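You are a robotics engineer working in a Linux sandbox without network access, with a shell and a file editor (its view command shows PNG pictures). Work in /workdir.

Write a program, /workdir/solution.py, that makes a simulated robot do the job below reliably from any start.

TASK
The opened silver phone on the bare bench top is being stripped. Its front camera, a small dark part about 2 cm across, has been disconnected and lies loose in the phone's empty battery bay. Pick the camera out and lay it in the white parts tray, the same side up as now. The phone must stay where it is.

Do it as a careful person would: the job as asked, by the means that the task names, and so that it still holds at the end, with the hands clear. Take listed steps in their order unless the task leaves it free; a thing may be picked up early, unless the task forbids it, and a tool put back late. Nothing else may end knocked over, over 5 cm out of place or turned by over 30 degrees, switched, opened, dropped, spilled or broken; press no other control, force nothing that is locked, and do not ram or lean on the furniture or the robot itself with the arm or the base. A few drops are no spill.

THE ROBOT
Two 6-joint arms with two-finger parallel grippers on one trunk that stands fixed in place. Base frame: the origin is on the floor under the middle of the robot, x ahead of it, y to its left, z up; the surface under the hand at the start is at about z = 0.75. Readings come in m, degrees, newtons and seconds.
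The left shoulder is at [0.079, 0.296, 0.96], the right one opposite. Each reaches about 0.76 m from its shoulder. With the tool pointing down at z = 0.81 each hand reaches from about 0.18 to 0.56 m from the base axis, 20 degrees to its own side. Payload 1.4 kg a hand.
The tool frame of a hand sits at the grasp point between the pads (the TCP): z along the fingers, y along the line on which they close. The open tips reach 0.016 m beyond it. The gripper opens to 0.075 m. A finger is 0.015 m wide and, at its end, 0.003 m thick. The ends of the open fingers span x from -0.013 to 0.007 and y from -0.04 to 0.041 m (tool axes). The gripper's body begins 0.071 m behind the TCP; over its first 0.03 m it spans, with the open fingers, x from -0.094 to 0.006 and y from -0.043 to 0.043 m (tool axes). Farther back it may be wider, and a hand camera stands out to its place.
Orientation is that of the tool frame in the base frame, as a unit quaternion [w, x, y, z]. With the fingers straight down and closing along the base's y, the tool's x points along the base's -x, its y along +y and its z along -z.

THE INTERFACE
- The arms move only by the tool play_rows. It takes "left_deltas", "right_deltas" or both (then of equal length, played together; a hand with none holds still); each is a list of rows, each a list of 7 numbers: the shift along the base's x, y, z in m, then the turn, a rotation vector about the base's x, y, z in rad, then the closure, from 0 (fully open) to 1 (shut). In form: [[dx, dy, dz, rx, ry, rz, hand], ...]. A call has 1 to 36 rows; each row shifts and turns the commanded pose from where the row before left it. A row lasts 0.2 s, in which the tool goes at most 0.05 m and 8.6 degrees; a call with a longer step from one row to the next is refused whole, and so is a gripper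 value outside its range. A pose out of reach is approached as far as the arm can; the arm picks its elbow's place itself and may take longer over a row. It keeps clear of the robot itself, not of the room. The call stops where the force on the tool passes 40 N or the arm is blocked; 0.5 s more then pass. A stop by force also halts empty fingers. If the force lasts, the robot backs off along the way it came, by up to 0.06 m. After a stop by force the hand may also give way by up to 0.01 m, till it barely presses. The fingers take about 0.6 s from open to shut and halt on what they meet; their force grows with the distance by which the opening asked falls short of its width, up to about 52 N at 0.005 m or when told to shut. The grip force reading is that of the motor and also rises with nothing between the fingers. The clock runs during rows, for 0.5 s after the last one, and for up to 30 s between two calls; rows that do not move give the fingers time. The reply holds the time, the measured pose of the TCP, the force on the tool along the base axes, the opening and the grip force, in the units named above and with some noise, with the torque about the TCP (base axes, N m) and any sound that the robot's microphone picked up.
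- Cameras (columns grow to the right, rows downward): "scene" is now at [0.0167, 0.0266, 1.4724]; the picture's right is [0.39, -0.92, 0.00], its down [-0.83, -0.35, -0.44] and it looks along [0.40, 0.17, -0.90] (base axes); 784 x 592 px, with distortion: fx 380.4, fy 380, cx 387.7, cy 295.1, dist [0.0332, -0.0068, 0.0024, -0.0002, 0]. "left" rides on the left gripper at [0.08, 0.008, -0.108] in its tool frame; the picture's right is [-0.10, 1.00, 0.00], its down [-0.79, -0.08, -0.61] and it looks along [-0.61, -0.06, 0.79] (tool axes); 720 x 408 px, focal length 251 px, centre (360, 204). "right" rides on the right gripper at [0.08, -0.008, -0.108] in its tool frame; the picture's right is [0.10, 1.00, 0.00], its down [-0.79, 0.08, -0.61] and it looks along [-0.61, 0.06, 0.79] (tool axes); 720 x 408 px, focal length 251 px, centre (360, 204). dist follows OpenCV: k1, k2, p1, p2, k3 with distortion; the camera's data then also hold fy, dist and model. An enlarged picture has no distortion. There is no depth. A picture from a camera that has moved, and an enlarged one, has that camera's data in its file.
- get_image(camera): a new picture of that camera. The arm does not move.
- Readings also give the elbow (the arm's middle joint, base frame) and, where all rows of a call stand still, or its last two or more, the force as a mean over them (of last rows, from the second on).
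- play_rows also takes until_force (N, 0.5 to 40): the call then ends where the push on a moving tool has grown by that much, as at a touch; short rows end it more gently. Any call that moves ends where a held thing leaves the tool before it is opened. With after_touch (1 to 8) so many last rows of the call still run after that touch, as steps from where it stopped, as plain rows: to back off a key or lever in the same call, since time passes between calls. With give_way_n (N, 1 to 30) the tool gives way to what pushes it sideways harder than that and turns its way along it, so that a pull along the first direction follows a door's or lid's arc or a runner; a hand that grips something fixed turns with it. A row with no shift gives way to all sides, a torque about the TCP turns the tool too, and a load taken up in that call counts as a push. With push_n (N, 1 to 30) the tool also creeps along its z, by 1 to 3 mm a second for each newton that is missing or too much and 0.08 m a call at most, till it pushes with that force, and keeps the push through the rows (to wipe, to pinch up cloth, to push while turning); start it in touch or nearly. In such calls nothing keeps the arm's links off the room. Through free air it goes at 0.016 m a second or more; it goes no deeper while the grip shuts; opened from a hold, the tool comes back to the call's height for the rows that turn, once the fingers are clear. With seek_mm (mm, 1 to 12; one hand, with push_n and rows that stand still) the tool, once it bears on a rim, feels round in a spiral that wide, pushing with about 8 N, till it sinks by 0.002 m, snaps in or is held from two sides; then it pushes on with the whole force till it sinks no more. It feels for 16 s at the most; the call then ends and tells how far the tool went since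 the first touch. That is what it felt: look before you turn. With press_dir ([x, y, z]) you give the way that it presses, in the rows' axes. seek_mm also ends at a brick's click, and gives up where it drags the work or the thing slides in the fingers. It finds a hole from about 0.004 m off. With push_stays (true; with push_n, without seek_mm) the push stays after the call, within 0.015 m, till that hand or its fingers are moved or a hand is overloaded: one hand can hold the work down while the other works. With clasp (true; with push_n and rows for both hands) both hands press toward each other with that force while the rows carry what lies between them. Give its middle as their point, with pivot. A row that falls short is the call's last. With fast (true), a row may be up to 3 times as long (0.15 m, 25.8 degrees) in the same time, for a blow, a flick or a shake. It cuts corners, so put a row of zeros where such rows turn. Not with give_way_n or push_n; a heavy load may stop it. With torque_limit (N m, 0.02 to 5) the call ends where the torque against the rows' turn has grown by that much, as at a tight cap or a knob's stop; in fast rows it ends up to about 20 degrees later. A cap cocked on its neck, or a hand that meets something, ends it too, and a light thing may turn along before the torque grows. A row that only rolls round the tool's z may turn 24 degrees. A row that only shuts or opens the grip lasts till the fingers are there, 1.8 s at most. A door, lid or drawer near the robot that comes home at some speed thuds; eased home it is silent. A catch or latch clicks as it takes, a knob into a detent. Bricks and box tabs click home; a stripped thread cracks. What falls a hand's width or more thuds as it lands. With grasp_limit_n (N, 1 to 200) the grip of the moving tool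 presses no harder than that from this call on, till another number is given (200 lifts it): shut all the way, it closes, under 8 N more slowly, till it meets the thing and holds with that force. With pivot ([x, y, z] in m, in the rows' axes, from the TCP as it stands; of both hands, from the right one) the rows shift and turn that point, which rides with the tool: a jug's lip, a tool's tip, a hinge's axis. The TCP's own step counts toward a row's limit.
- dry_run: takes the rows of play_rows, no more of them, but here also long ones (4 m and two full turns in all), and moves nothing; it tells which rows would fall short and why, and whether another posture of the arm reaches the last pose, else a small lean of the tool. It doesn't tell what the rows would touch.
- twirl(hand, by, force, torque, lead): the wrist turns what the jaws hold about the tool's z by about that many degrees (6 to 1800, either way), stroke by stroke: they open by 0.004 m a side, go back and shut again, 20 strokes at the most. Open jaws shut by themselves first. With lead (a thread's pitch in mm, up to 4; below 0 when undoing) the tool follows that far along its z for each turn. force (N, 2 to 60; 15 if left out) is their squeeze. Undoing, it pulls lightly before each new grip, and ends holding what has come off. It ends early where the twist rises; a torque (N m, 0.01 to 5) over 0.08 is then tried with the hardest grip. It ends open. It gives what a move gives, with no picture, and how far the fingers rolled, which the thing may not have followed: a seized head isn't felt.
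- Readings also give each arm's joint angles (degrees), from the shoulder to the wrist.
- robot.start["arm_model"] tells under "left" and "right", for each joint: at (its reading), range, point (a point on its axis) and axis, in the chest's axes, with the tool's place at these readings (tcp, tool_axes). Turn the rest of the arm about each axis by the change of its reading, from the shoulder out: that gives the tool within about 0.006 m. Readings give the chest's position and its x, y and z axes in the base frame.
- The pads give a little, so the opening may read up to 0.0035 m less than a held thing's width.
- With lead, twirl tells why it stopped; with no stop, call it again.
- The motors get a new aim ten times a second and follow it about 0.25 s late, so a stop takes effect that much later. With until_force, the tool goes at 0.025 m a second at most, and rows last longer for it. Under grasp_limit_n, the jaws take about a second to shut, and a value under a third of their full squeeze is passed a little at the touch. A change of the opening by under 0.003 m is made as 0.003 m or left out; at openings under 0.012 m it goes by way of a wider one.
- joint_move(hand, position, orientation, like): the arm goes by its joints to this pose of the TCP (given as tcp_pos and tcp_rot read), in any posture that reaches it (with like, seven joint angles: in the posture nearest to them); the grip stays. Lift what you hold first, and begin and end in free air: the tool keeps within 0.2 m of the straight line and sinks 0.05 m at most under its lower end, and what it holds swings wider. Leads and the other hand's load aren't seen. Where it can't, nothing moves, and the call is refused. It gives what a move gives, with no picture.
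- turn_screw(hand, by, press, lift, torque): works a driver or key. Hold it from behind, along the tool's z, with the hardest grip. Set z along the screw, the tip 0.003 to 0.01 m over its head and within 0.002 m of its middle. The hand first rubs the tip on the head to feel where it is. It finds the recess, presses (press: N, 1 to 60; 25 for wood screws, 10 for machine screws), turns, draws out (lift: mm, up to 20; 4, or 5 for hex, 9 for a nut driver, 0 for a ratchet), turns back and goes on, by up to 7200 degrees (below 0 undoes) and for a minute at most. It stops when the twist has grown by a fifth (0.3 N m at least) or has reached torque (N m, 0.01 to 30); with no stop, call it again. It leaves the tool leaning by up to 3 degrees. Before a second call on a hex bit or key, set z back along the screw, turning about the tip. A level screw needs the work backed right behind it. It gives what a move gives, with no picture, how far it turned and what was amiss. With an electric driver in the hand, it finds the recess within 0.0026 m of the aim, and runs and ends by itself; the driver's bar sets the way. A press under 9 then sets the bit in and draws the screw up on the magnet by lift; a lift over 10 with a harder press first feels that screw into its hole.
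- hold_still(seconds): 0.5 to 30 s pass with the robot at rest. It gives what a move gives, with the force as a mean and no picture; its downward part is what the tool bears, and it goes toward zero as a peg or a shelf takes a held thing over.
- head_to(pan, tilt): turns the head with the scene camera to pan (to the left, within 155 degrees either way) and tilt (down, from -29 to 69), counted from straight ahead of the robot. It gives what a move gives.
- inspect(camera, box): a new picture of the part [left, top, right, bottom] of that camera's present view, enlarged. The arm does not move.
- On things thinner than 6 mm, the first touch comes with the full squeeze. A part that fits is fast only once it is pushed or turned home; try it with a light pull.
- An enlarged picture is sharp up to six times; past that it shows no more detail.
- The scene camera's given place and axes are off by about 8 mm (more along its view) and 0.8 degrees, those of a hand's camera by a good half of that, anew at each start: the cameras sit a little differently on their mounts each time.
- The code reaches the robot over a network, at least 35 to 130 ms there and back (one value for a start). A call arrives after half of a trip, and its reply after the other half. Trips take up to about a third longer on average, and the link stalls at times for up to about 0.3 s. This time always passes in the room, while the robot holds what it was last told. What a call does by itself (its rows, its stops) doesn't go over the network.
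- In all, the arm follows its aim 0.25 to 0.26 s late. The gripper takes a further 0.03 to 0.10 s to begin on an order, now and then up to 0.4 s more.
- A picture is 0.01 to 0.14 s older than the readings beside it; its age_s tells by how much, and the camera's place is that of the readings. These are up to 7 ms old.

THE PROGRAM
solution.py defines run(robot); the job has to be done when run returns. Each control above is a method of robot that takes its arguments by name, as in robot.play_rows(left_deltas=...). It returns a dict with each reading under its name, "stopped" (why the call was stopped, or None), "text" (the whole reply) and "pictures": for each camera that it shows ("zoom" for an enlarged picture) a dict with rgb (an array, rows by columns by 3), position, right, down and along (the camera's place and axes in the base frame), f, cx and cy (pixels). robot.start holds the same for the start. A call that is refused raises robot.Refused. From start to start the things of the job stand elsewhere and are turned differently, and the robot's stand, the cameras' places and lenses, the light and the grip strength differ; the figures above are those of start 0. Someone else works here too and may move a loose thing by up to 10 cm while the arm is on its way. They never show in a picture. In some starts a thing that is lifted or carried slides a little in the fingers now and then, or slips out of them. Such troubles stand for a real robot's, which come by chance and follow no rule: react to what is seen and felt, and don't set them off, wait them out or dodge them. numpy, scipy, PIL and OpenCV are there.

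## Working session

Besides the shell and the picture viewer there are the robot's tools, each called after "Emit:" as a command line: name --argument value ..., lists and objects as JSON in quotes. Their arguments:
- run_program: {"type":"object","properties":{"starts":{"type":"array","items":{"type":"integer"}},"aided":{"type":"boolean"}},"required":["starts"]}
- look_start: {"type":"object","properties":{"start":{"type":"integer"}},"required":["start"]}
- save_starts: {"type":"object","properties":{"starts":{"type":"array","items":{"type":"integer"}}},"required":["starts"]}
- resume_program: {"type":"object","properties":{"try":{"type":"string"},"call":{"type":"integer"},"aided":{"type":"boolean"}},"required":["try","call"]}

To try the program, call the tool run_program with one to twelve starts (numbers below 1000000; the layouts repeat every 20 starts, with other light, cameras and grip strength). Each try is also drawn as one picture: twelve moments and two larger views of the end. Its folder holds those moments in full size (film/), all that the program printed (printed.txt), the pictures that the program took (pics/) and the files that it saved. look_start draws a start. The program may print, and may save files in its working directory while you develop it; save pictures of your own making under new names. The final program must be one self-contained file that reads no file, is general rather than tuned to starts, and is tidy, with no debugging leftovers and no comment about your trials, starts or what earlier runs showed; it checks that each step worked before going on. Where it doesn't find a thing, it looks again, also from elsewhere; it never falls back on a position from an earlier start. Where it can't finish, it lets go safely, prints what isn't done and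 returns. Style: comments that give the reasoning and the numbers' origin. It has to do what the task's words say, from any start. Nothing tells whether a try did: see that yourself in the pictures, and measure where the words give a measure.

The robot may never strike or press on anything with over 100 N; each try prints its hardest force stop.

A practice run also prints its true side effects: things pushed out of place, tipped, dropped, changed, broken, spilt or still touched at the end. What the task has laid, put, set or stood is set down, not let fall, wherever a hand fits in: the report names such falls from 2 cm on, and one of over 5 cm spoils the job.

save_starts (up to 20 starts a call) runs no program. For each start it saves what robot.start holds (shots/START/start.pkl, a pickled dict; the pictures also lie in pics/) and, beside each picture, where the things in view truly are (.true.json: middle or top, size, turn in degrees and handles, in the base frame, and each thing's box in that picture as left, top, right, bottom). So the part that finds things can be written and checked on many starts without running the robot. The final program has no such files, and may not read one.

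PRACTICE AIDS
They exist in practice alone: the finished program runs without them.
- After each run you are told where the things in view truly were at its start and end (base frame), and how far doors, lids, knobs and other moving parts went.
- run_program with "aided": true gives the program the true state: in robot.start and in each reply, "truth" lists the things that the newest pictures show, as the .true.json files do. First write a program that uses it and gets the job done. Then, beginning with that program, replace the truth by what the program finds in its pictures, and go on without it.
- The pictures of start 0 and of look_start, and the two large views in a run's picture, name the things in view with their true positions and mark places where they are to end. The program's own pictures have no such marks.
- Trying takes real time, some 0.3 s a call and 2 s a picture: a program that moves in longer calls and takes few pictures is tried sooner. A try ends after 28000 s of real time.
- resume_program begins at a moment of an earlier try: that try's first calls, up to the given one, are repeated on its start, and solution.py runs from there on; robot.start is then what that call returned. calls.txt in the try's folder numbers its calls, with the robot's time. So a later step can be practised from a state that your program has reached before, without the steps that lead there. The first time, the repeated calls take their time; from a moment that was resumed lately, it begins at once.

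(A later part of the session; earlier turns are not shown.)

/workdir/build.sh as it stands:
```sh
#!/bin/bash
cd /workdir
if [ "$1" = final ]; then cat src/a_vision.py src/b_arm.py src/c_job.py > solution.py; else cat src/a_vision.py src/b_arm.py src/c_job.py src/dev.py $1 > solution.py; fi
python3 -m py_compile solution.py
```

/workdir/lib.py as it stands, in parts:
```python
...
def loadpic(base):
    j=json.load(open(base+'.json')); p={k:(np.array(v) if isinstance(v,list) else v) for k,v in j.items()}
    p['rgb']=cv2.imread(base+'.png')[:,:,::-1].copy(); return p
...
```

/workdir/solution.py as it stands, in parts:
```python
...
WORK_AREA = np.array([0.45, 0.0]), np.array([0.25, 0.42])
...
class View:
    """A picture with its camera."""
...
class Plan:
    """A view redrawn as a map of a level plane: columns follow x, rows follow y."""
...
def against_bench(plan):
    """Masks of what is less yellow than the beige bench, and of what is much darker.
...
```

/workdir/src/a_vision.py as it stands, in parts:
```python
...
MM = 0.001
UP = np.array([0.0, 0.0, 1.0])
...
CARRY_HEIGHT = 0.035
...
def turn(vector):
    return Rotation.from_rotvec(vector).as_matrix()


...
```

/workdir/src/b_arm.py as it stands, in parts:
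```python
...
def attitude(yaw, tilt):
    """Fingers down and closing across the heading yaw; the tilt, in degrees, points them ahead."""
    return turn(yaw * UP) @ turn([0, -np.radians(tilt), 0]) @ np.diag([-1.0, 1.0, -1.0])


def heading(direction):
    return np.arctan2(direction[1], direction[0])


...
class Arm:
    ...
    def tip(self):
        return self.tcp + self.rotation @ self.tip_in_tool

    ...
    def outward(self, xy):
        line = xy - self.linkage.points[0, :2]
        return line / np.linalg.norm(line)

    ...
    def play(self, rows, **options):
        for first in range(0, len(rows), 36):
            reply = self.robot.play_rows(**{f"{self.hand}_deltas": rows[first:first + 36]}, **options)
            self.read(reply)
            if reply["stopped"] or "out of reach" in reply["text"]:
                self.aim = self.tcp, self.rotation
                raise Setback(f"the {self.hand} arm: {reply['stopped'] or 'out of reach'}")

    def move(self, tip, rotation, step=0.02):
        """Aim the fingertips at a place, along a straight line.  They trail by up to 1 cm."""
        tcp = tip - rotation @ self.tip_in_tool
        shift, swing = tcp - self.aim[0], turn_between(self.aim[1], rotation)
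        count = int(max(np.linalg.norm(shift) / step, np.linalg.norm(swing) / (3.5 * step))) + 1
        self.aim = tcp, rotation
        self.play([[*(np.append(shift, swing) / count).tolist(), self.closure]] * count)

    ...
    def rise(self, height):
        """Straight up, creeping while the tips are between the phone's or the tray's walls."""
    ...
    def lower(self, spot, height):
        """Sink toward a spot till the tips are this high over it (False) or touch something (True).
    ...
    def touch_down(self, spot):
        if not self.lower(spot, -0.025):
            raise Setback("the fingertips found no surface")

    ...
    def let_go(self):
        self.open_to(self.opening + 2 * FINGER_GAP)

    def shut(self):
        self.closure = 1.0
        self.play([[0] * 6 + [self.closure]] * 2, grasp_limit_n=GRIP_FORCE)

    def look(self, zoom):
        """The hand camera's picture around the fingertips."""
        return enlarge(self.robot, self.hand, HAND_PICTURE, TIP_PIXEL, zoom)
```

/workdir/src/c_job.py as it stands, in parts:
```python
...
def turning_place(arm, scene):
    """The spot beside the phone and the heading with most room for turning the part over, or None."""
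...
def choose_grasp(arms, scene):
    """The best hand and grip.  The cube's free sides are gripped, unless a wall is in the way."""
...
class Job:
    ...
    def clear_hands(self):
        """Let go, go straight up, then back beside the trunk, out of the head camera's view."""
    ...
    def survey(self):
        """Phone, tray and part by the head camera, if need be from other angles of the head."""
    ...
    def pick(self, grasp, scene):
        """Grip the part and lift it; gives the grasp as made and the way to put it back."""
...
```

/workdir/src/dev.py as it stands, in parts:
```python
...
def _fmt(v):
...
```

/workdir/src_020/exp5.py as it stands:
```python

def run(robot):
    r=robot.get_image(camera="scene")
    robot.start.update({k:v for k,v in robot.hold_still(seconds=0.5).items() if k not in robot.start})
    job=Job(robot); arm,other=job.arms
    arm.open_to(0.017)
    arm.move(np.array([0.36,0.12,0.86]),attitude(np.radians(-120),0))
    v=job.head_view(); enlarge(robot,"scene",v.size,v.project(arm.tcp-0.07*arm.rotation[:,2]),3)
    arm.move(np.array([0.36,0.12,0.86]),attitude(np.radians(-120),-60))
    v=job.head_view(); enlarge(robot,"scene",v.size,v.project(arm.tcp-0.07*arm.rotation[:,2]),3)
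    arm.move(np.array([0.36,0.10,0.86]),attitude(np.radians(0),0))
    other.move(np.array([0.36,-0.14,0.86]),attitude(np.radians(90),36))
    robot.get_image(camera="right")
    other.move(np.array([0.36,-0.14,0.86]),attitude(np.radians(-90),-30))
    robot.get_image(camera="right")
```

```bash
cd /workdir && cat src/c_job.py
```

```text
# ---------------------------------------------------------------- planning

Scene = namedtuple("Scene", "phone features tray clutter part floor")
Grasp = namedtuple("Grasp", "arm grip yaw tilt")
Release = namedtuple("Release", "spot yaw tilt")


def lies_in_tray(part, tray):
    """Whether the whole part is inside the tray's walls."""
    outline = part.xy + part_points(FLEX, part.yaw, part.look.lens_up)
    return all(margin_inside(point, tray, TRAY_SIZE) > 2 * MM for point in outline)


def grip_place(part, grip):
    """Where the fingertips go for a grip, and their heading."""
    ahead = part_points((np.cos(grip.turn), np.sin(grip.turn)), part.yaw, part.look.lens_up)
    return part.xy + part_points(grip.middle, part.yaw, part.look.lens_up), heading(ahead)


def tray_release(arm, tray, tilts):
    """Where and with which of these tilts an arm lets go in the tray; None if it is out of reach.

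    Tilt gives reach, and so does stopping short of the middle; 2 mm of that count as a degree.
    """
    outward = arm.outward(tray.xy)
    for _, short, tilt in sorted((tilt + short / 2, short, tilt) for short in (0, 10, 20) for tilt in tilts):
        xy = tray.xy - short * MM * outward
        release = Release(np.append(xy, BENCH_Z + TRAY_FLOOR) + arm.offset, heading(outward), tilt)
        if (margin_inside(xy, tray, TRAY_SIZE) > TRAY_MARGIN
                and arm.can_work(release.spot, attitude(release.yaw, tilt))):
            return release
    return None


def bench_release(arm, other, phone, tray, tilts):
    """A bare spot between phone and tray from which the other hand can take the part on."""
    for tilt in tilts:
        for xy in np.linspace(phone.xy, tray.xy, 20)[::-1]:
            spot, yaw = np.append(xy, BENCH_Z), heading(arm.outward(xy) + other.outward(xy))
            if (max(margin_inside(xy, phone, PHONE_SIZE), margin_inside(xy, tray, TRAY_SIZE)) < -0.035
                    and arm.can_work(spot + arm.offset, attitude(yaw, tilt))
                    and other.can_work(spot, attitude(yaw, GRIP_TILTS[-3]))):
                return Release(spot + arm.offset, yaw, tilt)
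    return None


def turning_place(arm, scene):
    """The spot beside the phone and the heading with most room for turning the part over, or None."""
    options = []
    for local in product((-0.08, -0.04, 0, 0.04, 0.08), (-0.12, 0.12, -0.16, 0.16)):
        xy = scene.phone.xy + flat_turn(scene.phone.yaw) @ local
        for yaw in heading(arm.outward(xy)) + np.radians(np.arange(-90, 91, 15)):
            along, radius = np.transpose(TURNING_ROOM)
            room = scene.clutter.query(xy + np.outer(along, flat_turn(yaw)[:, 0]))[0] - radius
            options.append((room.min(), Release(np.append(xy, BENCH_Z) + arm.offset, yaw, STEEP_TILT)))
    for room, place in sorted(options, key=lambda option: -option[0]):
        if (room > 0 and arm.can_work(place.spot, attitude(place.yaw, STEEP_TILT))
                and arm.can_work(place.spot + DRAG * turn(place.yaw * UP)[:, 0], attitude(place.yaw, BACK_TILT))):
            return place
    return None


def plan_grasp(arm, grip, spot, yaw, tray):
    """A cost and the most upright grasp that reaches the spot and, if it can, the tray too.

    An upright grip is the surest.  More tilt at the tray tips the part up by the difference; it
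    sinks back flat when it is set down.
    """
    release = tray_release(arm, tray, RELEASE_TILTS)
    for tilt in GRIP_TILTS:
        tipping = max(release.tilt - tilt, 0) if release else 0
        if tipping <= TIPPING and arm.can_work(spot, arm.skew.T @ attitude(yaw, tilt)):
            return tilt ** 2 / 8 + (tipping if release else 200), Grasp(arm, grip, yaw, tilt)
    return np.inf, None


def room_for_fingers(scene, grip):
    """The least distance from the half open fingers to a wall of phone or tray; negative if they hit it."""
    xy, yaw = grip_place(scene.part, grip)
    span = grip.width + 2 * (FINGER_GAP + TIP_THICKNESS)
    corners = xy + rectangle((FINGER_WIDTH, span), (FINGER_WIDTH / 2, 0)) @ flat_turn(yaw).T
    return min(np.sign(margin_inside(scene.part.xy, box, size)) * margin_inside(corner, box, size)
               for box, size in ((scene.phone, PHONE_SIZE), (scene.tray, TRAY_SIZE)) for corner in corners)


def choose_grasp(arms, scene):
    """The best hand and grip.  The cube's free sides are gripped, unless a wall is in the way."""
    options = []
    for grip in GRIPS[scene.part.look.lens_up]:
        xy, yaw = grip_place(scene.part, grip)
        handicap = grip.handicap + 40 * max(2 - room_for_fingers(scene, grip) / MM, 0)
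        for arm in arms:
            cost, grasp = plan_grasp(arm, grip, np.append(xy, BENCH_Z + scene.floor) + arm.offset, yaw, scene.tray)
            options.append((cost + handicap, grasp))
    _, grasp = min(options, key=lambda option: option[0])
    if grasp is None:
        raise Setback("neither hand reaches the part")
    return grasp


# ---------------------------------------------------------------- the job

class Job:
    def __init__(self, robot):
        self.robot = robot
        self.arms = [Arm(robot, "left"), Arm(robot, "right")]
        self.let_go_at = []     # where the part left the fingers, once it has

    def head_view(self):
        return View(self.robot.get_image(camera="scene")["pictures"]["scene"])

    def clear_hands(self):
        """Let go, go straight up, then back beside the trunk, out of the head camera's view."""
        for arm, side in zip(self.arms, (1, -1)):
            if arm.holding:
                arm.touch_down(np.append(arm.tip[:2], BENCH_Z))
            if arm.closure == 1.0:
                self.let_go_at = [(arm.tip - arm.offset)[:2]]
                arm.let_go()
            if arm.tip[2] < BENCH_Z + 0.025:
                arm.rise(CARRY_HEIGHT)
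            park = PARK * (1, side, 1)
            if np.linalg.norm(arm.tip - park) > 0.03:
                arm.move(park, attitude(0, 0))

    def survey(self):
        """Phone, tray and part by the head camera, if need be from other angles of the head."""
        for pan, tilt in HEAD_ANGLES:
            self.robot.head_to(pan=pan, tilt=tilt)
            view = self.head_view()
            phone, tray = find_phone(view, *WORK_AREA), find_tray(view, *WORK_AREA)
            if phone is None or tray is None:
                continue
            features = None
            for xy in [phone.xy, *self.let_go_at, tray.xy]:
                zoom = enlarge(self.robot, "scene", view.size, view.project(np.append(xy, BENCH_Z)), 6)
                features = features or phone_features(zoom, phone.xy, 0.08)
                part = find_part(zoom, xy, 0.12)
                if part is not None:
                    floor = (TRAY_FLOOR if margin_inside(part.xy, tray, TRAY_SIZE) > 0 else
                             PHONE_FLOOR if margin_inside(part.xy, phone, PHONE_SIZE) > 0 else 0.0)
                    return Scene(phone, features, tray, find_clutter(view), part, floor)
        raise Setback("the phone, the tray or the part is not in sight")

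    def measure_fingertips(self, grasp, scene):
        """From well above, the wide open fingers show against the bench on both sides of the part."""
        arm, rotation = grasp.arm, attitude(grasp.yaw, GRIP_TILTS[0])
        sight = rotation @ TIP_SIGHT
        arm.open_to(FULL_OPENING)
        for height, aside in ((0.15, -0.01), (0.12, 0.03), (0.18, -0.04)):
            ground = np.append(scene.part.xy, BENCH_Z) + aside * rotation[:, 1]
            arm.move(ground + sight * height / sight[2], rotation)
            tip = find_fingertips(arm.look(2.5), arm.tcp, arm.rotation, arm.opening)
            if tip is not None:
                # The tips truly are about where stated, so the bench seems shifted as much as they do.
                arm.tip_in_tool, arm.offset = tip, rotation @ (tip - STATED_TIP)
                return
        raise Setback("the fingertips do not show clearly")

    def sight_part(self, grasp, scene, spot, zoom, floor_z=None):
        """The part by the hand camera: the grip's place in the arm's readings, and its heading.

        Until the floor has been felt, its height and the hand's skew come from the phone's picture.
        """
        arm, look = grasp.arm, scene.part.look
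        view = arm.look(zoom)
        if floor_z is None:
            located = locate_camera(view, scene.phone, scene.features)
            if located:
                skew, position = located
                offset = view.turned(skew, arm.tip).position - position
                if np.linalg.norm(offset) > 0.04:       # more than head camera and arm err together
                    raise Setback("the phone is not where it was")
                arm.skew, arm.offset = skew, offset
            floor_z = BENCH_Z + scene.floor + arm.offset[2]
        fit = fit_part(view.turned(arm.skew, arm.tip), look, np.append(spot[:2], floor_z), 0.04, scene.part.yaw, 30)
        if fit.score < look.least_score - 0.1:      # the fingers hide some of it
            raise Setback("the part is not where it was")
        xy, yaw = grip_place(Part(fit.xy, fit.yaw, look), grasp.grip)
        return np.append(xy, floor_z), yaw

    def approach(self, grasp, scene):
        """Bring the half open fingers over the part, looking twice on the way."""
        arm = grasp.arm
        if arm.tip_in_tool is STATED_TIP:
            self.measure_fingertips(grasp, scene)
        arm.open_to(grasp.grip.width + 2 * FINGER_GAP)
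        xy, yaw = grip_place(scene.part, grasp.grip)
        spot = np.append(xy, BENCH_Z + scene.floor) + arm.offset
        for height, zoom in ((HOVER_HEIGHT, 2), (0.022, 3)):
            _, grasp = plan_grasp(arm, grasp.grip, spot, yaw, scene.tray)
            if grasp is None:
                raise Setback("the part is out of reach")
            arm.move(spot + height * UP, arm.skew.T @ attitude(yaw, grasp.tilt))
            spot, yaw = self.sight_part(grasp, scene, spot, zoom)
        return grasp, spot

    def straddle(self, grasp, scene, spot):
        """Set the fingertips on the floor on both sides of the part; gives the floor's height."""
        arm, frame, floor_z = grasp.arm, turn(grasp.yaw * UP), None
        aim = GRIP_AIM * frame[:, 0]
        for _ in range(4):
            arm.lower(spot + aim, 0.01)
            spot, _ = self.sight_part(grasp, scene, spot, 3, floor_z)
            if floor_z is None:
                arm.touch_down(spot + aim)
            else:
                arm.lower(spot + aim, 1 * MM)       # no second push, which can make the tips slide
            spot, _ = self.sight_part(grasp, scene, spot, 3, floor_z or arm.tip[2])
            along, across, height = (arm.tip - spot) @ frame
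            if abs(across) < GRIP_PLAY:             # so neither finger stands on the part
                floor_z = spot[2]
                if GRIP_RANGE[0] < along < GRIP_RANGE[1] and height < 1.5 * MM:
                    return floor_z
            arm.rise(0.01)
        raise Setback("the fingers did not come down beside the part")

    def pick(self, grasp, scene):
        """Grip the part and lift it; gives the grasp as made and the way to put it back."""
        arm = grasp.arm
        grasp, spot = self.approach(grasp, scene)
        floor_z = self.straddle(grasp, scene, spot)
        arm.offset[2] = floor_z - BENCH_Z - scene.floor
        origin = Release(np.append(arm.tip[:2], floor_z), grasp.yaw, grasp.tilt)
        arm.shut()
        if abs(arm.opening - grasp.grip.width) > 2.5 * MM:
            arm.let_go()
            raise Setback("the fingers did not close on the part")
        arm.rise(CARRY_HEIGHT)
        if not arm.holding:
            raise Setback("the part slipped out of the fingers")
        return grasp, origin

    def carry(self, grasp, scene, origin):
        """Take the part over the tray, and follow the tray if it is moved meanwhile."""
        arm, tray = grasp.arm, scene.tray
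        other = self.arms[arm is self.arms[0]]
        tilts = [tilt for tilt in RELEASE_TILTS if 0 <= tilt - grasp.tilt <= TIPPING]
        for _ in range(4):
            release = tray_release(arm, tray, tilts) or bench_release(arm, other, scene.phone, tray, tilts)
            if release is None:
                break
            # The second place, back where the part came from, leaves the head a free view.
            for place in (release, origin):
                arm.move(place.spot + CARRY_HEIGHT * UP, attitude(place.yaw, place.tilt))
                seen = find_tray(self.head_view(), tray.xy, 0.2, arm.outline(), least_score=0.5)
                if seen is not None:
                    break
            else:
                break
            if place is release and np.linalg.norm(seen.xy - tray.xy) < 0.01:
                return release
            tray = seen
        print("The tray cannot be seen or reached, so the part goes back where it was.")
        arm.move(origin.spot + CARRY_HEIGHT * UP, attitude(origin.yaw, origin.tilt))
        return origin

    def set_down(self, arm, release):
        arm.move(release.spot + 0.022 * UP, arm.aim[1], step=0.008)
        arm.touch_down(release.spot)
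        arm.let_go()
        self.let_go_at = [(arm.tip - arm.offset)[:2]]
        arm.rise(CARRY_HEIGHT)

    def turn_over(self, arm, place):
        arm.move(place.spot + CARRY_HEIGHT * UP, attitude(place.yaw, STEEP_TILT))
        arm.touch_down(place.spot)
        arm.let_go()
        arm.shut()
        spot = arm.tip
        arm.rise(CARRY_HEIGHT)
        arm.move(spot + CARRY_HEIGHT * UP, attitude(place.yaw, BACK_TILT))
        arm.touch_down(spot)
        arm.drag(turn(place.yaw * UP)[:, 0])
        arm.let_go()
        arm.rise(CARRY_HEIGHT)


def run(robot):
    job = Job(robot)
    for rounds_left in reversed(range(ROUNDS)):
        try:
            job.clear_hands()
            scene = job.survey()
            if scene.part.look.lens_up and lies_in_tray(scene.part, scene.tray):
                print("The front camera lies in the parts tray, lens up.")
                return
            if rounds_left > 1:     # the last rounds only let go, draw back and check
                grasp, origin = job.pick(choose_grasp(job.arms, scene), scene)
                job.set_down(grasp.arm, job.carry(grasp, scene, origin))
        except (Setback, robot.Refused) as setback:
            print(f"Looking again: {setback}")
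    print("Not done: the front camera was not seen lying lens up in the parts tray.")
```

```bash
cd /workdir && cat src/exp5.py; cat show.py; ls; ls runs | tail -20
```

```text
def _tilt(robot,arm):
    r=robot.inspect(camera=arm.hand,box=[260,95,460,215])
    t=[t for t in r.get("truth",[]) if t["name"]=="front camera"]
    t=t[0] if t else {}
    return "%s/%.0f(%.1f,%.0fN)"%(t.get("tilt"),t.get("foot_top_z",[0])[0]*1e3-750,arm.tip[2]*1e3-750,arm.push)
def _exp(robot):
    job=Job(robot)
    for steep,back,grip,sink in ((39,-27,2,1.5),(39,-24,2,2),(39,-27,1,2.5),(39,-21,1,2.5),(39,-30,3,1.5)):
      try:
        job.clear_hands(); scene=job.survey(); arm=job.arms[0]
        if scene.part.look.lens_up: print("lens up"); return
        grasp=choose_grasp([arm],scene); print(_fmt(grasp))
        grasp,origin=job.pick(grasp,scene)
        place=turning_place(arm,scene); ahead=turn(place.yaw*UP)[:,0]; out=heading(arm.outward(place.spot[:2]))
        arm.move(place.spot + CARRY_HEIGHT * UP, attitude(out, grasp.tilt))
        arm.move(place.spot + CARRY_HEIGHT * UP, attitude(place.yaw, steep))
        arm.touch_down(place.spot); arm.let_go(); arm.shut(); spot=arm.tip
        o=[_tilt(robot,arm)]
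        arm.rise(CARRY_HEIGHT); arm.move(spot + CARRY_HEIGHT * UP, attitude(place.yaw, back))
        arm.touch_down(spot); o.append(_tilt(robot,arm))
        arm.play([[0]*6+[1]]*2,grasp_limit_n=grip)
        for k in range(8):
            arm.move(arm.aimed_tip+0.005*ahead-sink*MM*UP,arm.aim[1]); o.append(_tilt(robot,arm))
        print(steep,back,grip,sink," ".join(o))
        arm.shut(); arm.rise(CARRY_HEIGHT); arm.move(spot + CARRY_HEIGHT * UP, attitude(place.yaw, 39))
        arm.touch_down(spot); print(_tilt(robot,arm)); arm.let_go(); job.let_go_at=[(arm.tip-arm.offset)[:2]]
      except Setback as e: print(e)
_run=_exp
import re,sys,glob,numpy as np
for d in sorted(sum([glob.glob(f"/workdir/runs/{p}*") for p in sys.argv[1:]],[]),key=lambda d:(d.split('/')[-1][:3],int(d.split('start')[-1]))):
    out=[];ph=[];cam=None;tr=[];pend=None
    for l in open(d+"/dev.txt"):
        m=re.search(r" phone \[(.*?)\] (-?\d+)",l)
        if m: ph.append(np.array(eval(m[1])+(float(m[2]),)))
        m=re.search(r" camera \[(.*?)\] (-?\d+)",l)
        if m: cam=np.array(eval(m[1]))
        m=re.search(r" tray \[(.*?)\] (-?\d+)",l)
        if m and eval(m[1])[0]<600: tr.append(np.array(eval(m[1])+(float(m[2]),)))
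        if l.startswith("== approach"): out.append(re.search(r"Grasp\((.*?)\)",l)[1].replace("left","L").replace("right","R").replace(" ","/"))
        elif l.startswith("sight_part"):
            v=eval(re.search(r"\[.*?\]",l)[0])
            if v[2]<2.0: out.append("s(%.1f,%.1f,%.1f)"%tuple(v))
        elif l.startswith("shut"): out.append("shut"+re.search(r"open (\S+)",l)[1])
        elif l.startswith("== carry"): out.append("rel"+l.strip().split()[-1][:-1])
        elif l.startswith("   find_tray"): out.append("T"+l.strip().split()[-1].strip(")"))
        elif l.startswith("   bench_release"): out.append("BENCH")
        elif l.startswith("STOPPED"): out.append("STOP:"+l[8:].split(":")[1][:28])
        elif re.match(r"!! (pick|carry|set_down|clear_hands|choose_grasp) ",l): out.append("!!"+l.strip()[3:70])
        elif l.startswith("   find_fingertips None"): out.append("tipsNone")
        elif l.startswith("   locate_camera None"): out.append("pnpNone")
        elif l.startswith("cpu"): out.append(l.strip().replace(" ",""))
    loc=None
    if tr:
        a=np.radians(tr[-1][3]+90); e=(cam-tr[-1][:3])[:2]; loc=np.round([e@[np.cos(a),np.sin(a)],e@[-np.sin(a),np.cos(a)]]).astype(int).tolist()
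    print(d.split('/')[-1]," ".join(out),"| phone",(ph[-1]-ph[0])[[0,1,3]].astype(int).tolist(),"tray",tr and (tr[-1]-tr[0])[[0,1,3]].astype(int).tolist(),"part in tray",loc,cam[2])
__pycache__
arm0.py
build.sh
kin.py
leads.py
lib.py
mont.py
phonemoves.py
pics
reg.py
runs
scale.py
shots
show.py
show.sh
solution.py
src
src_013
src_020
start0
summ.py
t1.py
t10.py
t2.py
t3.py
t4.py
t5.py
t6.py
t7.py
t8.py
t9.py
touchstat.py
tv.py
017_start60
017_start63
018_start39
018_start46
018_start63
018_start66
019_start43
019_start46
020_start41
020_start42
020_start44
021_start41
022_start41
023_start41
024_start41
025_start41
026_start41
027_start41
028_start41
029_start41
```

```bash
cd /workdir && cat > src/exp6.py <<'EOF'

def _tilt(robot,arm):
    r=robot.inspect(camera=arm.hand,box=[260,95,460,215])
    t=[t for t in r.get("truth",[]) if t["name"]=="front camera"]
    t=t[0] if t else {}
    return "%s/%.0f(%.1f,%.0fN)"%(t.get("tilt"),t.get("foot_top_z",[0])[0]*1e3-750,arm.tip[2]*1e3-750,arm.push)
def _exp(robot):
    job=Job(robot)
    for steep,back,grip,mode,cap in ((42,-30,2,"own",10),(42,-27,2,"own",10),(42,-30,2,"push",6),(39,-27,2,"push",6),(39,-24,2,"own",12)):
      try:
        job.clear_hands(); scene=job.survey(); arm=job.arms[0]
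        if scene.part.look.lens_up: print("lens up"); return
        grasp=choose_grasp([arm],scene); print(_fmt(grasp))
        grasp,origin=job.pick(grasp,scene)
        place=turning_place(arm,scene); ahead=turn(place.yaw*UP)[:,0]; out=heading(arm.outward(place.spot[:2]))
        arm.move(place.spot + CARRY_HEIGHT * UP, attitude(out, grasp.tilt))
        arm.move(place.spot + CARRY_HEIGHT * UP, attitude(place.yaw, steep))
        arm.touch_down(place.spot); arm.let_go(); arm.shut(); spot=arm.tip
        o=[_tilt(robot,arm)]
        arm.rise(CARRY_HEIGHT); arm.move(spot + CARRY_HEIGHT * UP-0.02*ahead, attitude(place.yaw, back))
        arm.lower(spot-0.02*ahead,0.022); o.append(_tilt(robot,arm))
        arm.play([[0]*6+[1]]*2,grasp_limit_n=grip)
        p0=arm.tip
        if mode=="own":
            n=0
            for k in range(25):
                arm.move(arm.aimed_tip+0.003*ahead-(2*MM*UP if arm.push<cap else 0),arm.aim[1]); o.append(_tilt(robot,arm) if k%2 else "(%.1f,%.0fN)"%(arm.tip[2]*1e3-750,arm.push))
                n+=arm.push>cap
                if n>=3: break
        else:
            for k in range(3):
                arm.play([[*(0.002*ahead).tolist(),0,0,0,1]]*6,push_n=cap,press_dir=(ahead-1.0*UP).tolist()); o.append(_tilt(robot,arm)+"+%.0f"%((arm.tip-p0)@ahead*1e3))
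            arm.aim=arm.tcp,arm.aim[1]
        print(steep,back,grip,mode,cap," ".join(o),"went %.0f"%((arm.tip-p0)@ahead*1e3))
        arm.shut(); arm.rise(CARRY_HEIGHT); arm.move(spot + CARRY_HEIGHT * UP, attitude(place.yaw, 42))
        arm.touch_down(spot); print(_tilt(robot,arm)); arm.let_go(); job.let_go_at=[(arm.tip-arm.offset)[:2]]
      except Setback as e: print(e)
_run=_exp
EOF
./build.sh src/exp6.py
```

```text
(no output)
```

Emit:
resume_program --try "020_start41" --call 48 --aided true

```text
start 41: the program ran to its end; ended at 512 s after 513 calls; force stops 1, the hardest at 45 N; side effects: front camera tipped; picture: runs/030_start41/film.png
truly, at the start (base frame, m): front camera middle [0.426, 0.099, 0.753], turned -90.0 degrees; white parts tray top [0.337, -0.108, 0.753], turned -27.0 degrees; opened phone middle [0.43, 0.09, 0.753], turned -90.0 degrees; speaker module middle [0.38, 0.07, 0.753], turned -90.0 degrees; parts tray middle [0.337, -0.108, 0.757], turned -27.0 degrees; logic board middle [0.439, 0.082, 0.753], turned -90.0 degrees; rear camera middle [0.491, 0.07, 0.753], turned -90.0 degrees; opened phone middle [0.697, 0.28, 0.8], turned -85.0 degrees
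truly, at the end (base frame, m): front camera middle [0.36, 0.211, 0.752], turned 31.0 degrees; white parts tray top [0.337, -0.108, 0.753], turned -27.0 degrees; opened phone middle [0.43, 0.09, 0.753], turned -90.0 degrees; speaker module middle [0.38, 0.07, 0.753], turned -90.0 degrees; logic board middle [0.44, 0.082, 0.753], turned -90.0 degrees; rear camera middle [0.491, 0.07, 0.753], turned -90.0 degrees; parts tray middle [0.337, -0.108, 0.757], turned -27.0 degrees; speaker module middle [0.649, 0.256, 0.8], turned -85.0 degrees; opened phone middle [0.697, 0.28, 0.8], turned -85.0 degrees; logic board middle [0.707, 0.273, 0.799], turned -85.0 degrees; opened phone middle [0.709, 0.278, 0.793], turned -81.0 degrees; mobile phone middle [0.71, 0.274, 0.786], turned -88.0 degrees; table fan middle [0.551, 0.524, 0.935], turned -90.0 degrees; inline switch middle [0.716, 0.351, 0.761], turned -78.0 degrees; ribbed parts tray middle [0.726, 0.338, 0.752], turned -90.0 degrees; fan dial middle [0.516, 0.531, 0.951], turned to 0.0 degrees (shut 0.0, open 120.0)
truly, parts that move: fan dial turns from 0 (shut) to 120 (open) degrees: 0 at the start, 0 to 0 on the way, 0 at the end; fan rotor turns from 0 (shut) to 360 (open) degrees: -0.2 at the start, -0.2 to -0.2 on the way, -0.2 at the end; tilting fan head turns from 0 (shut) to 30 (open) degrees: -0 at the start, -0 to -0 on the way, -0 at the end; tweezer arm turns from 0 (shut) to 3 (open) degrees: 3.2 at the start, 3.2 to 3.2 on the way, 3.2 at the end
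Grasp(left 22 6 g-90)
42 -30 2 own 10 179/0(4.7,-0N) 109/7(26.4,1N) (23.9,2N) 108/2(21.1,2N) (19.1,2N) 108/-1(18.6,1N) (18.4,0N) 107/-1(18.5,2N) (18.5,3N) 106/-1(18.1,3N) (18.0,4N) 105/-1(17.7,4N) (17.8,5N) 103/-1(17.5,6N) (17.2,5N) 89/0(16.7,5N) (14.4,5N) 60/0(13.4,5N) (13.1,6N) 59/0(13.1,6N) (13.0,7N) 58/1(12.9,6N) (12.7,6N) 57/1(12.8,9N) (12.9,8N) 56/1(12.7,9N) (12.5,12N) went 43
159/-3(4.1,5N)
Grasp(left 32 6 g-90)
42 -27 2 own 10 179/0(3.8,0N) 112/5(24.6,2N) (21.2,1N) 112/0(19.8,3N) (18.8,2N) 110/-1(18.9,2N) (18.9,4N) 109/-1(18.9,4N) (18.6,5N) 108/-1(18.7,5N) (18.6,5N) 107/-1(18.2,5N) (17.8,5N) 105/-1(17.6,7N) (17.6,6N) 99/-1(17.4,7N) (12.4,6N) 58/0(12.3,7N) (12.2,7N) 56/0(12.2,7N) (12.4,7N) 54/1(12.3,8N) (12.3,8N) 53/1(12.3,9N) (12.3,10N) 52/1(12.4,9N) (12.2,9N) went 36
132/-2(10.0,6N)
Grasp(left 38 6 g-90)
the part is not where it was
Grasp(left 18 6 g-90)
39 -27 2 push 6 180/0(4.0,1N) 115/8(24.7,2N) 113/-1(15.6,2N)+18 110/-1(15.1,6N)+30 108/-1(14.2,6N)+44 went 44
179/0(3.4,4N)
the left arm: stopped in row 4 (left hand): the force on the tool passed its limit at 45 N (the readings are from after the stop); the commanded pose is now the measured one
```

```bash
cd /workdir && grep -n -B28 -A6 STOPPED runs/030_start41/dev.txt | cut -c1-200; tail -5 runs/030_start41/calls.txt | cut -c1-300
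```

```text
607-   move l tip [377.5, 222.0, 766.3] lead [11.2, 5.3, -17.9] open 16.4 Fz -3.2 t 488.1
608-   move l tip [377.2, 221.5, 766.3] lead [14.4, 6.1, -19.9] open 16.4 Fz -1.3 t 488.9
609-   move l tip [375.8, 222.0, 766.4] lead [16.3, 7.5, -21.9] open 16.4 Fz -3.1 t 489.7
610-   move l tip [373.6, 221.9, 766.7] lead [16.6, 8.7, -23.5] open 16.4 Fz -1.9 t 490.5
611-   move l tip [372.0, 221.6, 768.1] lead [16.5, 9.6, -24.1] open 16.4 Fz -1.5 t 491.2
612-   move l tip [371.0, 221.2, 770.3] lead [16.2, 10.2, -23.9] open 16.4 Fz -1.9 t 492.0
613-   move l tip [371.8, 220.2, 771.8] lead [17.2, 10.0, -24.5] open 16.4 Fz -1.5 t 492.7
614-   move l tip [370.5, 219.9, 773.3] lead [16.5, 10.1, -25.0] open 16.4 Fz -2.4 t 493.5
615-   move l tip [370.3, 219.9, 773.7] lead [16.2, 10.3, -26.6] open 16.4 Fz -2.7 t 494.3
616-   move l tip [369.8, 219.5, 775.3] lead [15.5, 10.0, -27.0] open 16.4 Fz -2.2 t 495.0
617-   move l tip [369.2, 219.0, 799.5] lead [14.9, 9.5, -26.7] open 16.4 Fz -3.0 t 496.2
618-rise tip [369.2, 219.0, 799.5] open 16.4 grip 9.1
619-   move l tip [373.0, 213.6, 768.4] lead [20.3, 8.5, -20.7] open 16.4 Fz 1.8 t 500.5
620-   move l tip [362.1, 209.3, 764.2] lead [19.7, 8.5, -22.9] open 16.4 Fz -2.4 t 501.3
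621-   move l tip [357.6, 206.6, 762.7] lead [19.8, 7.9, -22.4] open 16.4 Fz 0.4 t 502.0
622-   move l tip [354.7, 206.1, 761.4] lead [19.5, 8.2, -21.7] open 16.4 Fz -0.2 t 502.8
623-   move l tip [353.9, 205.2, 760.6] lead [19.7, 7.7, -20.5] open 16.4 Fz 3.1 t 503.5
624-   move l tip [353.3, 204.6, 759.4] lead [19.7, 7.2, -19.7] open 16.4 Fz 1.1 t 504.3
625-   move l tip [353.6, 204.7, 756.8] lead [20.3, 7.0, -20.3] open 16.4 Fz 2.2 t 505.1
626-   move l tip [352.4, 204.9, 755.3] lead [19.6, 7.0, -19.8] open 16.4 Fz 2.5 t 505.8
627-   move l tip [353.3, 205.1, 754.2] lead [20.4, 7.2, -18.9] open 16.4 Fz 2.4 t 506.6
628-   move l tip [354.7, 204.6, 753.8] lead [22.2, 6.7, -17.3] open 16.4 Fz 1.3 t 507.5
629-   move l tip [355.3, 204.9, 753.6] lead [23.8, 6.8, -15.5] open 16.4 Fz 4.0 t 508.3
630-   move l tip [355.8, 205.2, 753.2] lead [25.7, 6.9, -13.9] open 16.4 Fz 5.8 t 509.0
631-   move l tip [355.9, 205.5, 753.4] lead [25.8, 7.2, -15.7] open 16.4 Fz 3.6 t 509.8
632-touch_down tip [355.9, 205.5, 753.4] open 16.4 grip 9.6
633-  #511 inspect left camera [360.0, 211.0, 752.0] 31 t179  phone [430.0, 90.0, 753.0] -90 t0 s tray [337.0, -108.0, 757.0] -27 t0
634-open_to tip [355.5, 205.0, 753.4] open 24.4 grip 0.1
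635:STOPPED stopped in row 4 (left hand): the force on the tool passed its limit at 45 N (the readings are from after the stop); the commanded pose is now the measured one
636-!! move Setback('the left arm: stopped in row 4 (left hand): the force on the tool passed its limit at 45 N (the readings are from after the stop); the commanded pose is now the measured one')
637-!! rise Setback('the left arm: stopped in row 4 (left hand): the force on the tool passed its limit at 45 N (the readings are from after the stop); the commanded pose is now the measured one')
638-!! clear_hands Setback('the left arm: stopped in row 4 (left hand): the force on the tool passed its limit at 45 N (the readings are from after the stop); the commanded pose is now the measured on
639-cpu 30
557 509.0 s play_rows
558 509.8 s play_rows
559 509.8 s inspect
560 511.0 s play_rows
561 512.4 s play_rows
```

View /workdir/runs/030_start41/film.png

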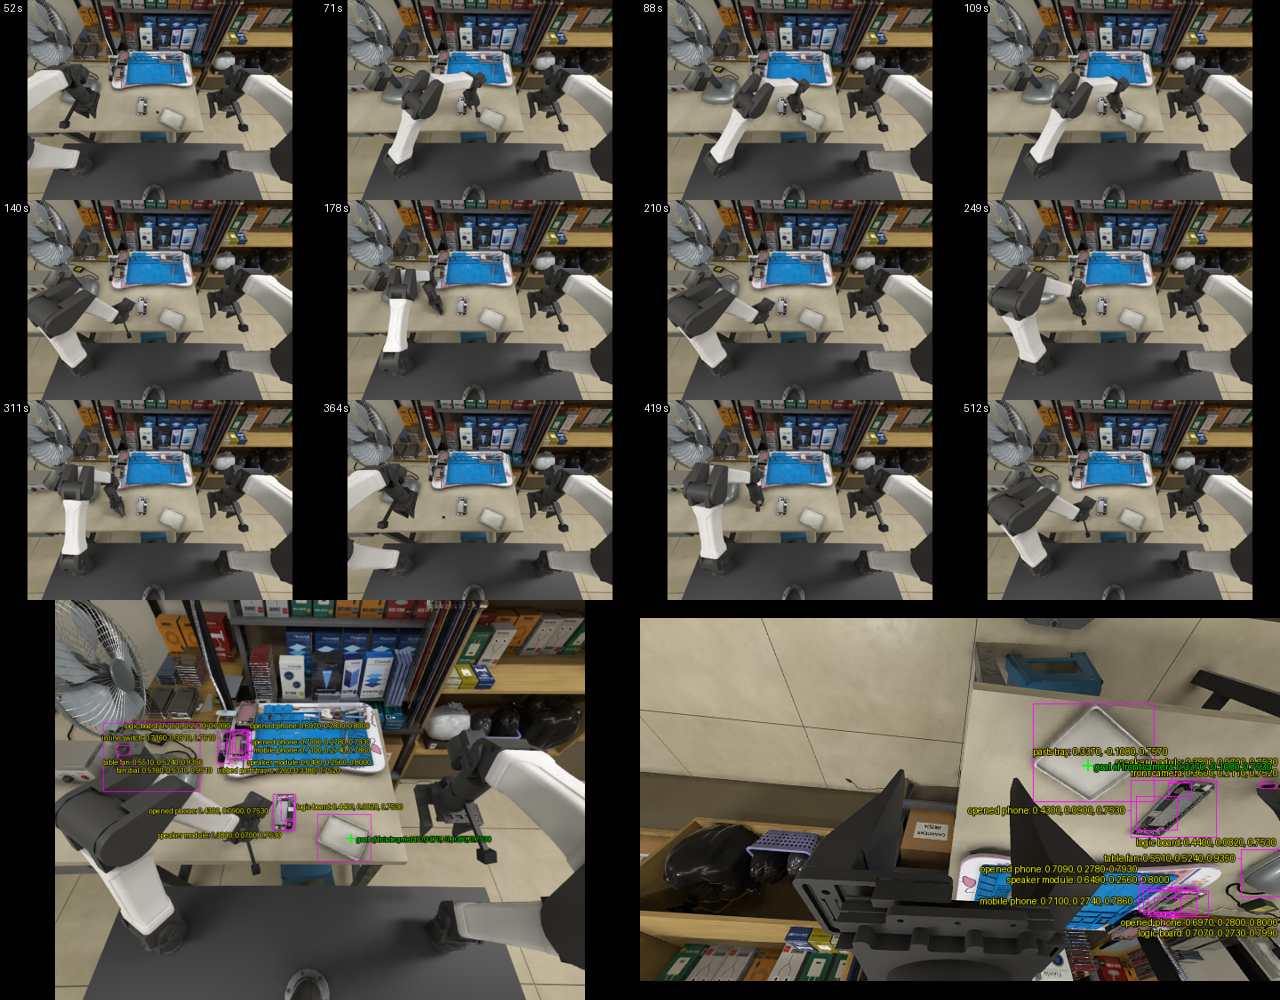

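```bash
cd /workdir && cat t10.py; cat lib.py; ls runs/019_start43 runs/019_start43/pics | head -40
```

```text
import pickle,json,numpy as np,glob,time
import solution as S
from lib import loadpic
for d in ['020_start41','018_start66','018_start63','018_start39','017_start37','016_start40','020_start42','013_start34','013_start28']:
    v=S.View(loadpic(sorted(glob.glob(f'runs/{d}/pics/*scene.png'))[1][:-4]))
    k=int(d[9:])%20
    st=pickle.load(open(f'/workdir/shots/{k}/start.pkl','rb'))
    ph,tr=S.find_phone(v,*S.WORK_AREA),S.find_tray(v,*S.WORK_AREA)
    sc=S.Scene(ph,None,tr,S.find_clutter(v),None,0)
    out=[];t=time.time()
    for h in ('left','right'):
        r=S.turning_place(S.Arm(type('R',(),{'start':st}),h),sc)
        out.append(None if r is None else (np.round((r.spot[:2]-ph.xy)*1e3).tolist(),round(np.degrees(r.yaw))))
    print(d,ph.xy.round(2),out,round(time.time()-t,1))
import numpy as np, cv2, pickle, json
from scipy.spatial.transform import Rotation as Rot
def loadpic(base):
    j=json.load(open(base+'.json')); p={k:(np.array(v) if isinstance(v,list) else v) for k,v in j.items()}
    p['rgb']=cv2.imread(base+'.png')[:,:,::-1].copy(); return p
def project(p,X):
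    d=np.asarray(X)-p['position']; z=d@p['along']; x=d@p['right']/z; y=d@p['down']/z
    if p.get('dist') is not None:
        k1,k2,p1,p2,k3=p['dist']; r2=x*x+y*y; s=1+k1*r2+k2*r2*r2+k3*r2**3
        x,y=x*s+2*p1*x*y+p2*(r2+2*x*x), y*s+p1*(r2+2*y*y)+2*p2*x*y
    return np.stack([p['cx']+p['f']*x,p['cy']+p.get('fy',p['f'])*y],-1)
def rect(p,c,z,hx,hy,res):
    xs=c[0]+hx-np.arange(int(2*hx/res))*res; ys=c[1]+hy-np.arange(int(2*hy/res))*res
    X=np.stack(np.broadcast_arrays(xs[:,None],ys[None,:],z),-1)
    uv=project(p,X).astype(np.float32)-0.5
    return cv2.remap(p['rgb'],uv[...,0],uv[...,1],cv2.INTER_CUBIC)
def save(f,im): cv2.imwrite(f,im[:,:,::-1] if im.ndim==3 else im)
runs/019_start43:
calls.txt
dev.txt
exp.txt
film
film.png
pics
printed.txt
solution.py

runs/019_start43/pics:
000_left.json
000_left.png
000_right.json
000_right.png
000_scene.json
000_scene.png
005_scene.json
005_scene.png
006_zoom.json
006_zoom.png
010_zoom.json
010_zoom.png
013_zoom.json
013_zoom.png
016_zoom.json
016_zoom.png
028_zoom.json
028_zoom.png
038_zoom.json
038_zoom.png
039_zoom.json
039_zoom.png
052_zoom.json
052_zoom.png
103_scene.json
103_scene.png
104_zoom.json
104_zoom.png
108_zoom.json
```

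```bash
cd /workdir && ./build.sh final && cat > t11.py <<'EOF'
import pickle,json,numpy as np,glob,time,cv2
import solution as S
from lib import loadpic
ims=[]
for d in ['020_start41','018_start66','018_start63','018_start39','017_start37','016_start40']:
    v=S.View(loadpic(sorted(glob.glob(f'runs/{d}/pics/*scene.png'))[1][:-4]))
    plan=S.Plan(v,S.WORK_AREA[0],S.BENCH_Z,S.WORK_AREA[1]+0.05,0.002)
    g,dk=S.against_bench(plan)
    im=plan.rgb.copy(); m=im.copy(); m[g]=(0,0,255); m[dk]=(255,0,0)
    ims.append(np.vstack([np.flip(np.transpose(a,(1,0,2)),(0,1)) for a in (im,m)]))
im=np.vstack([np.hstack(ims[:3]),np.hstack(ims[3:])])
cv2.imwrite('pics/clut.png',im[:,:,::-1]); print(im.shape)
EOF
python3 t11.py
```

```text
(1204, 1413, 3)
```

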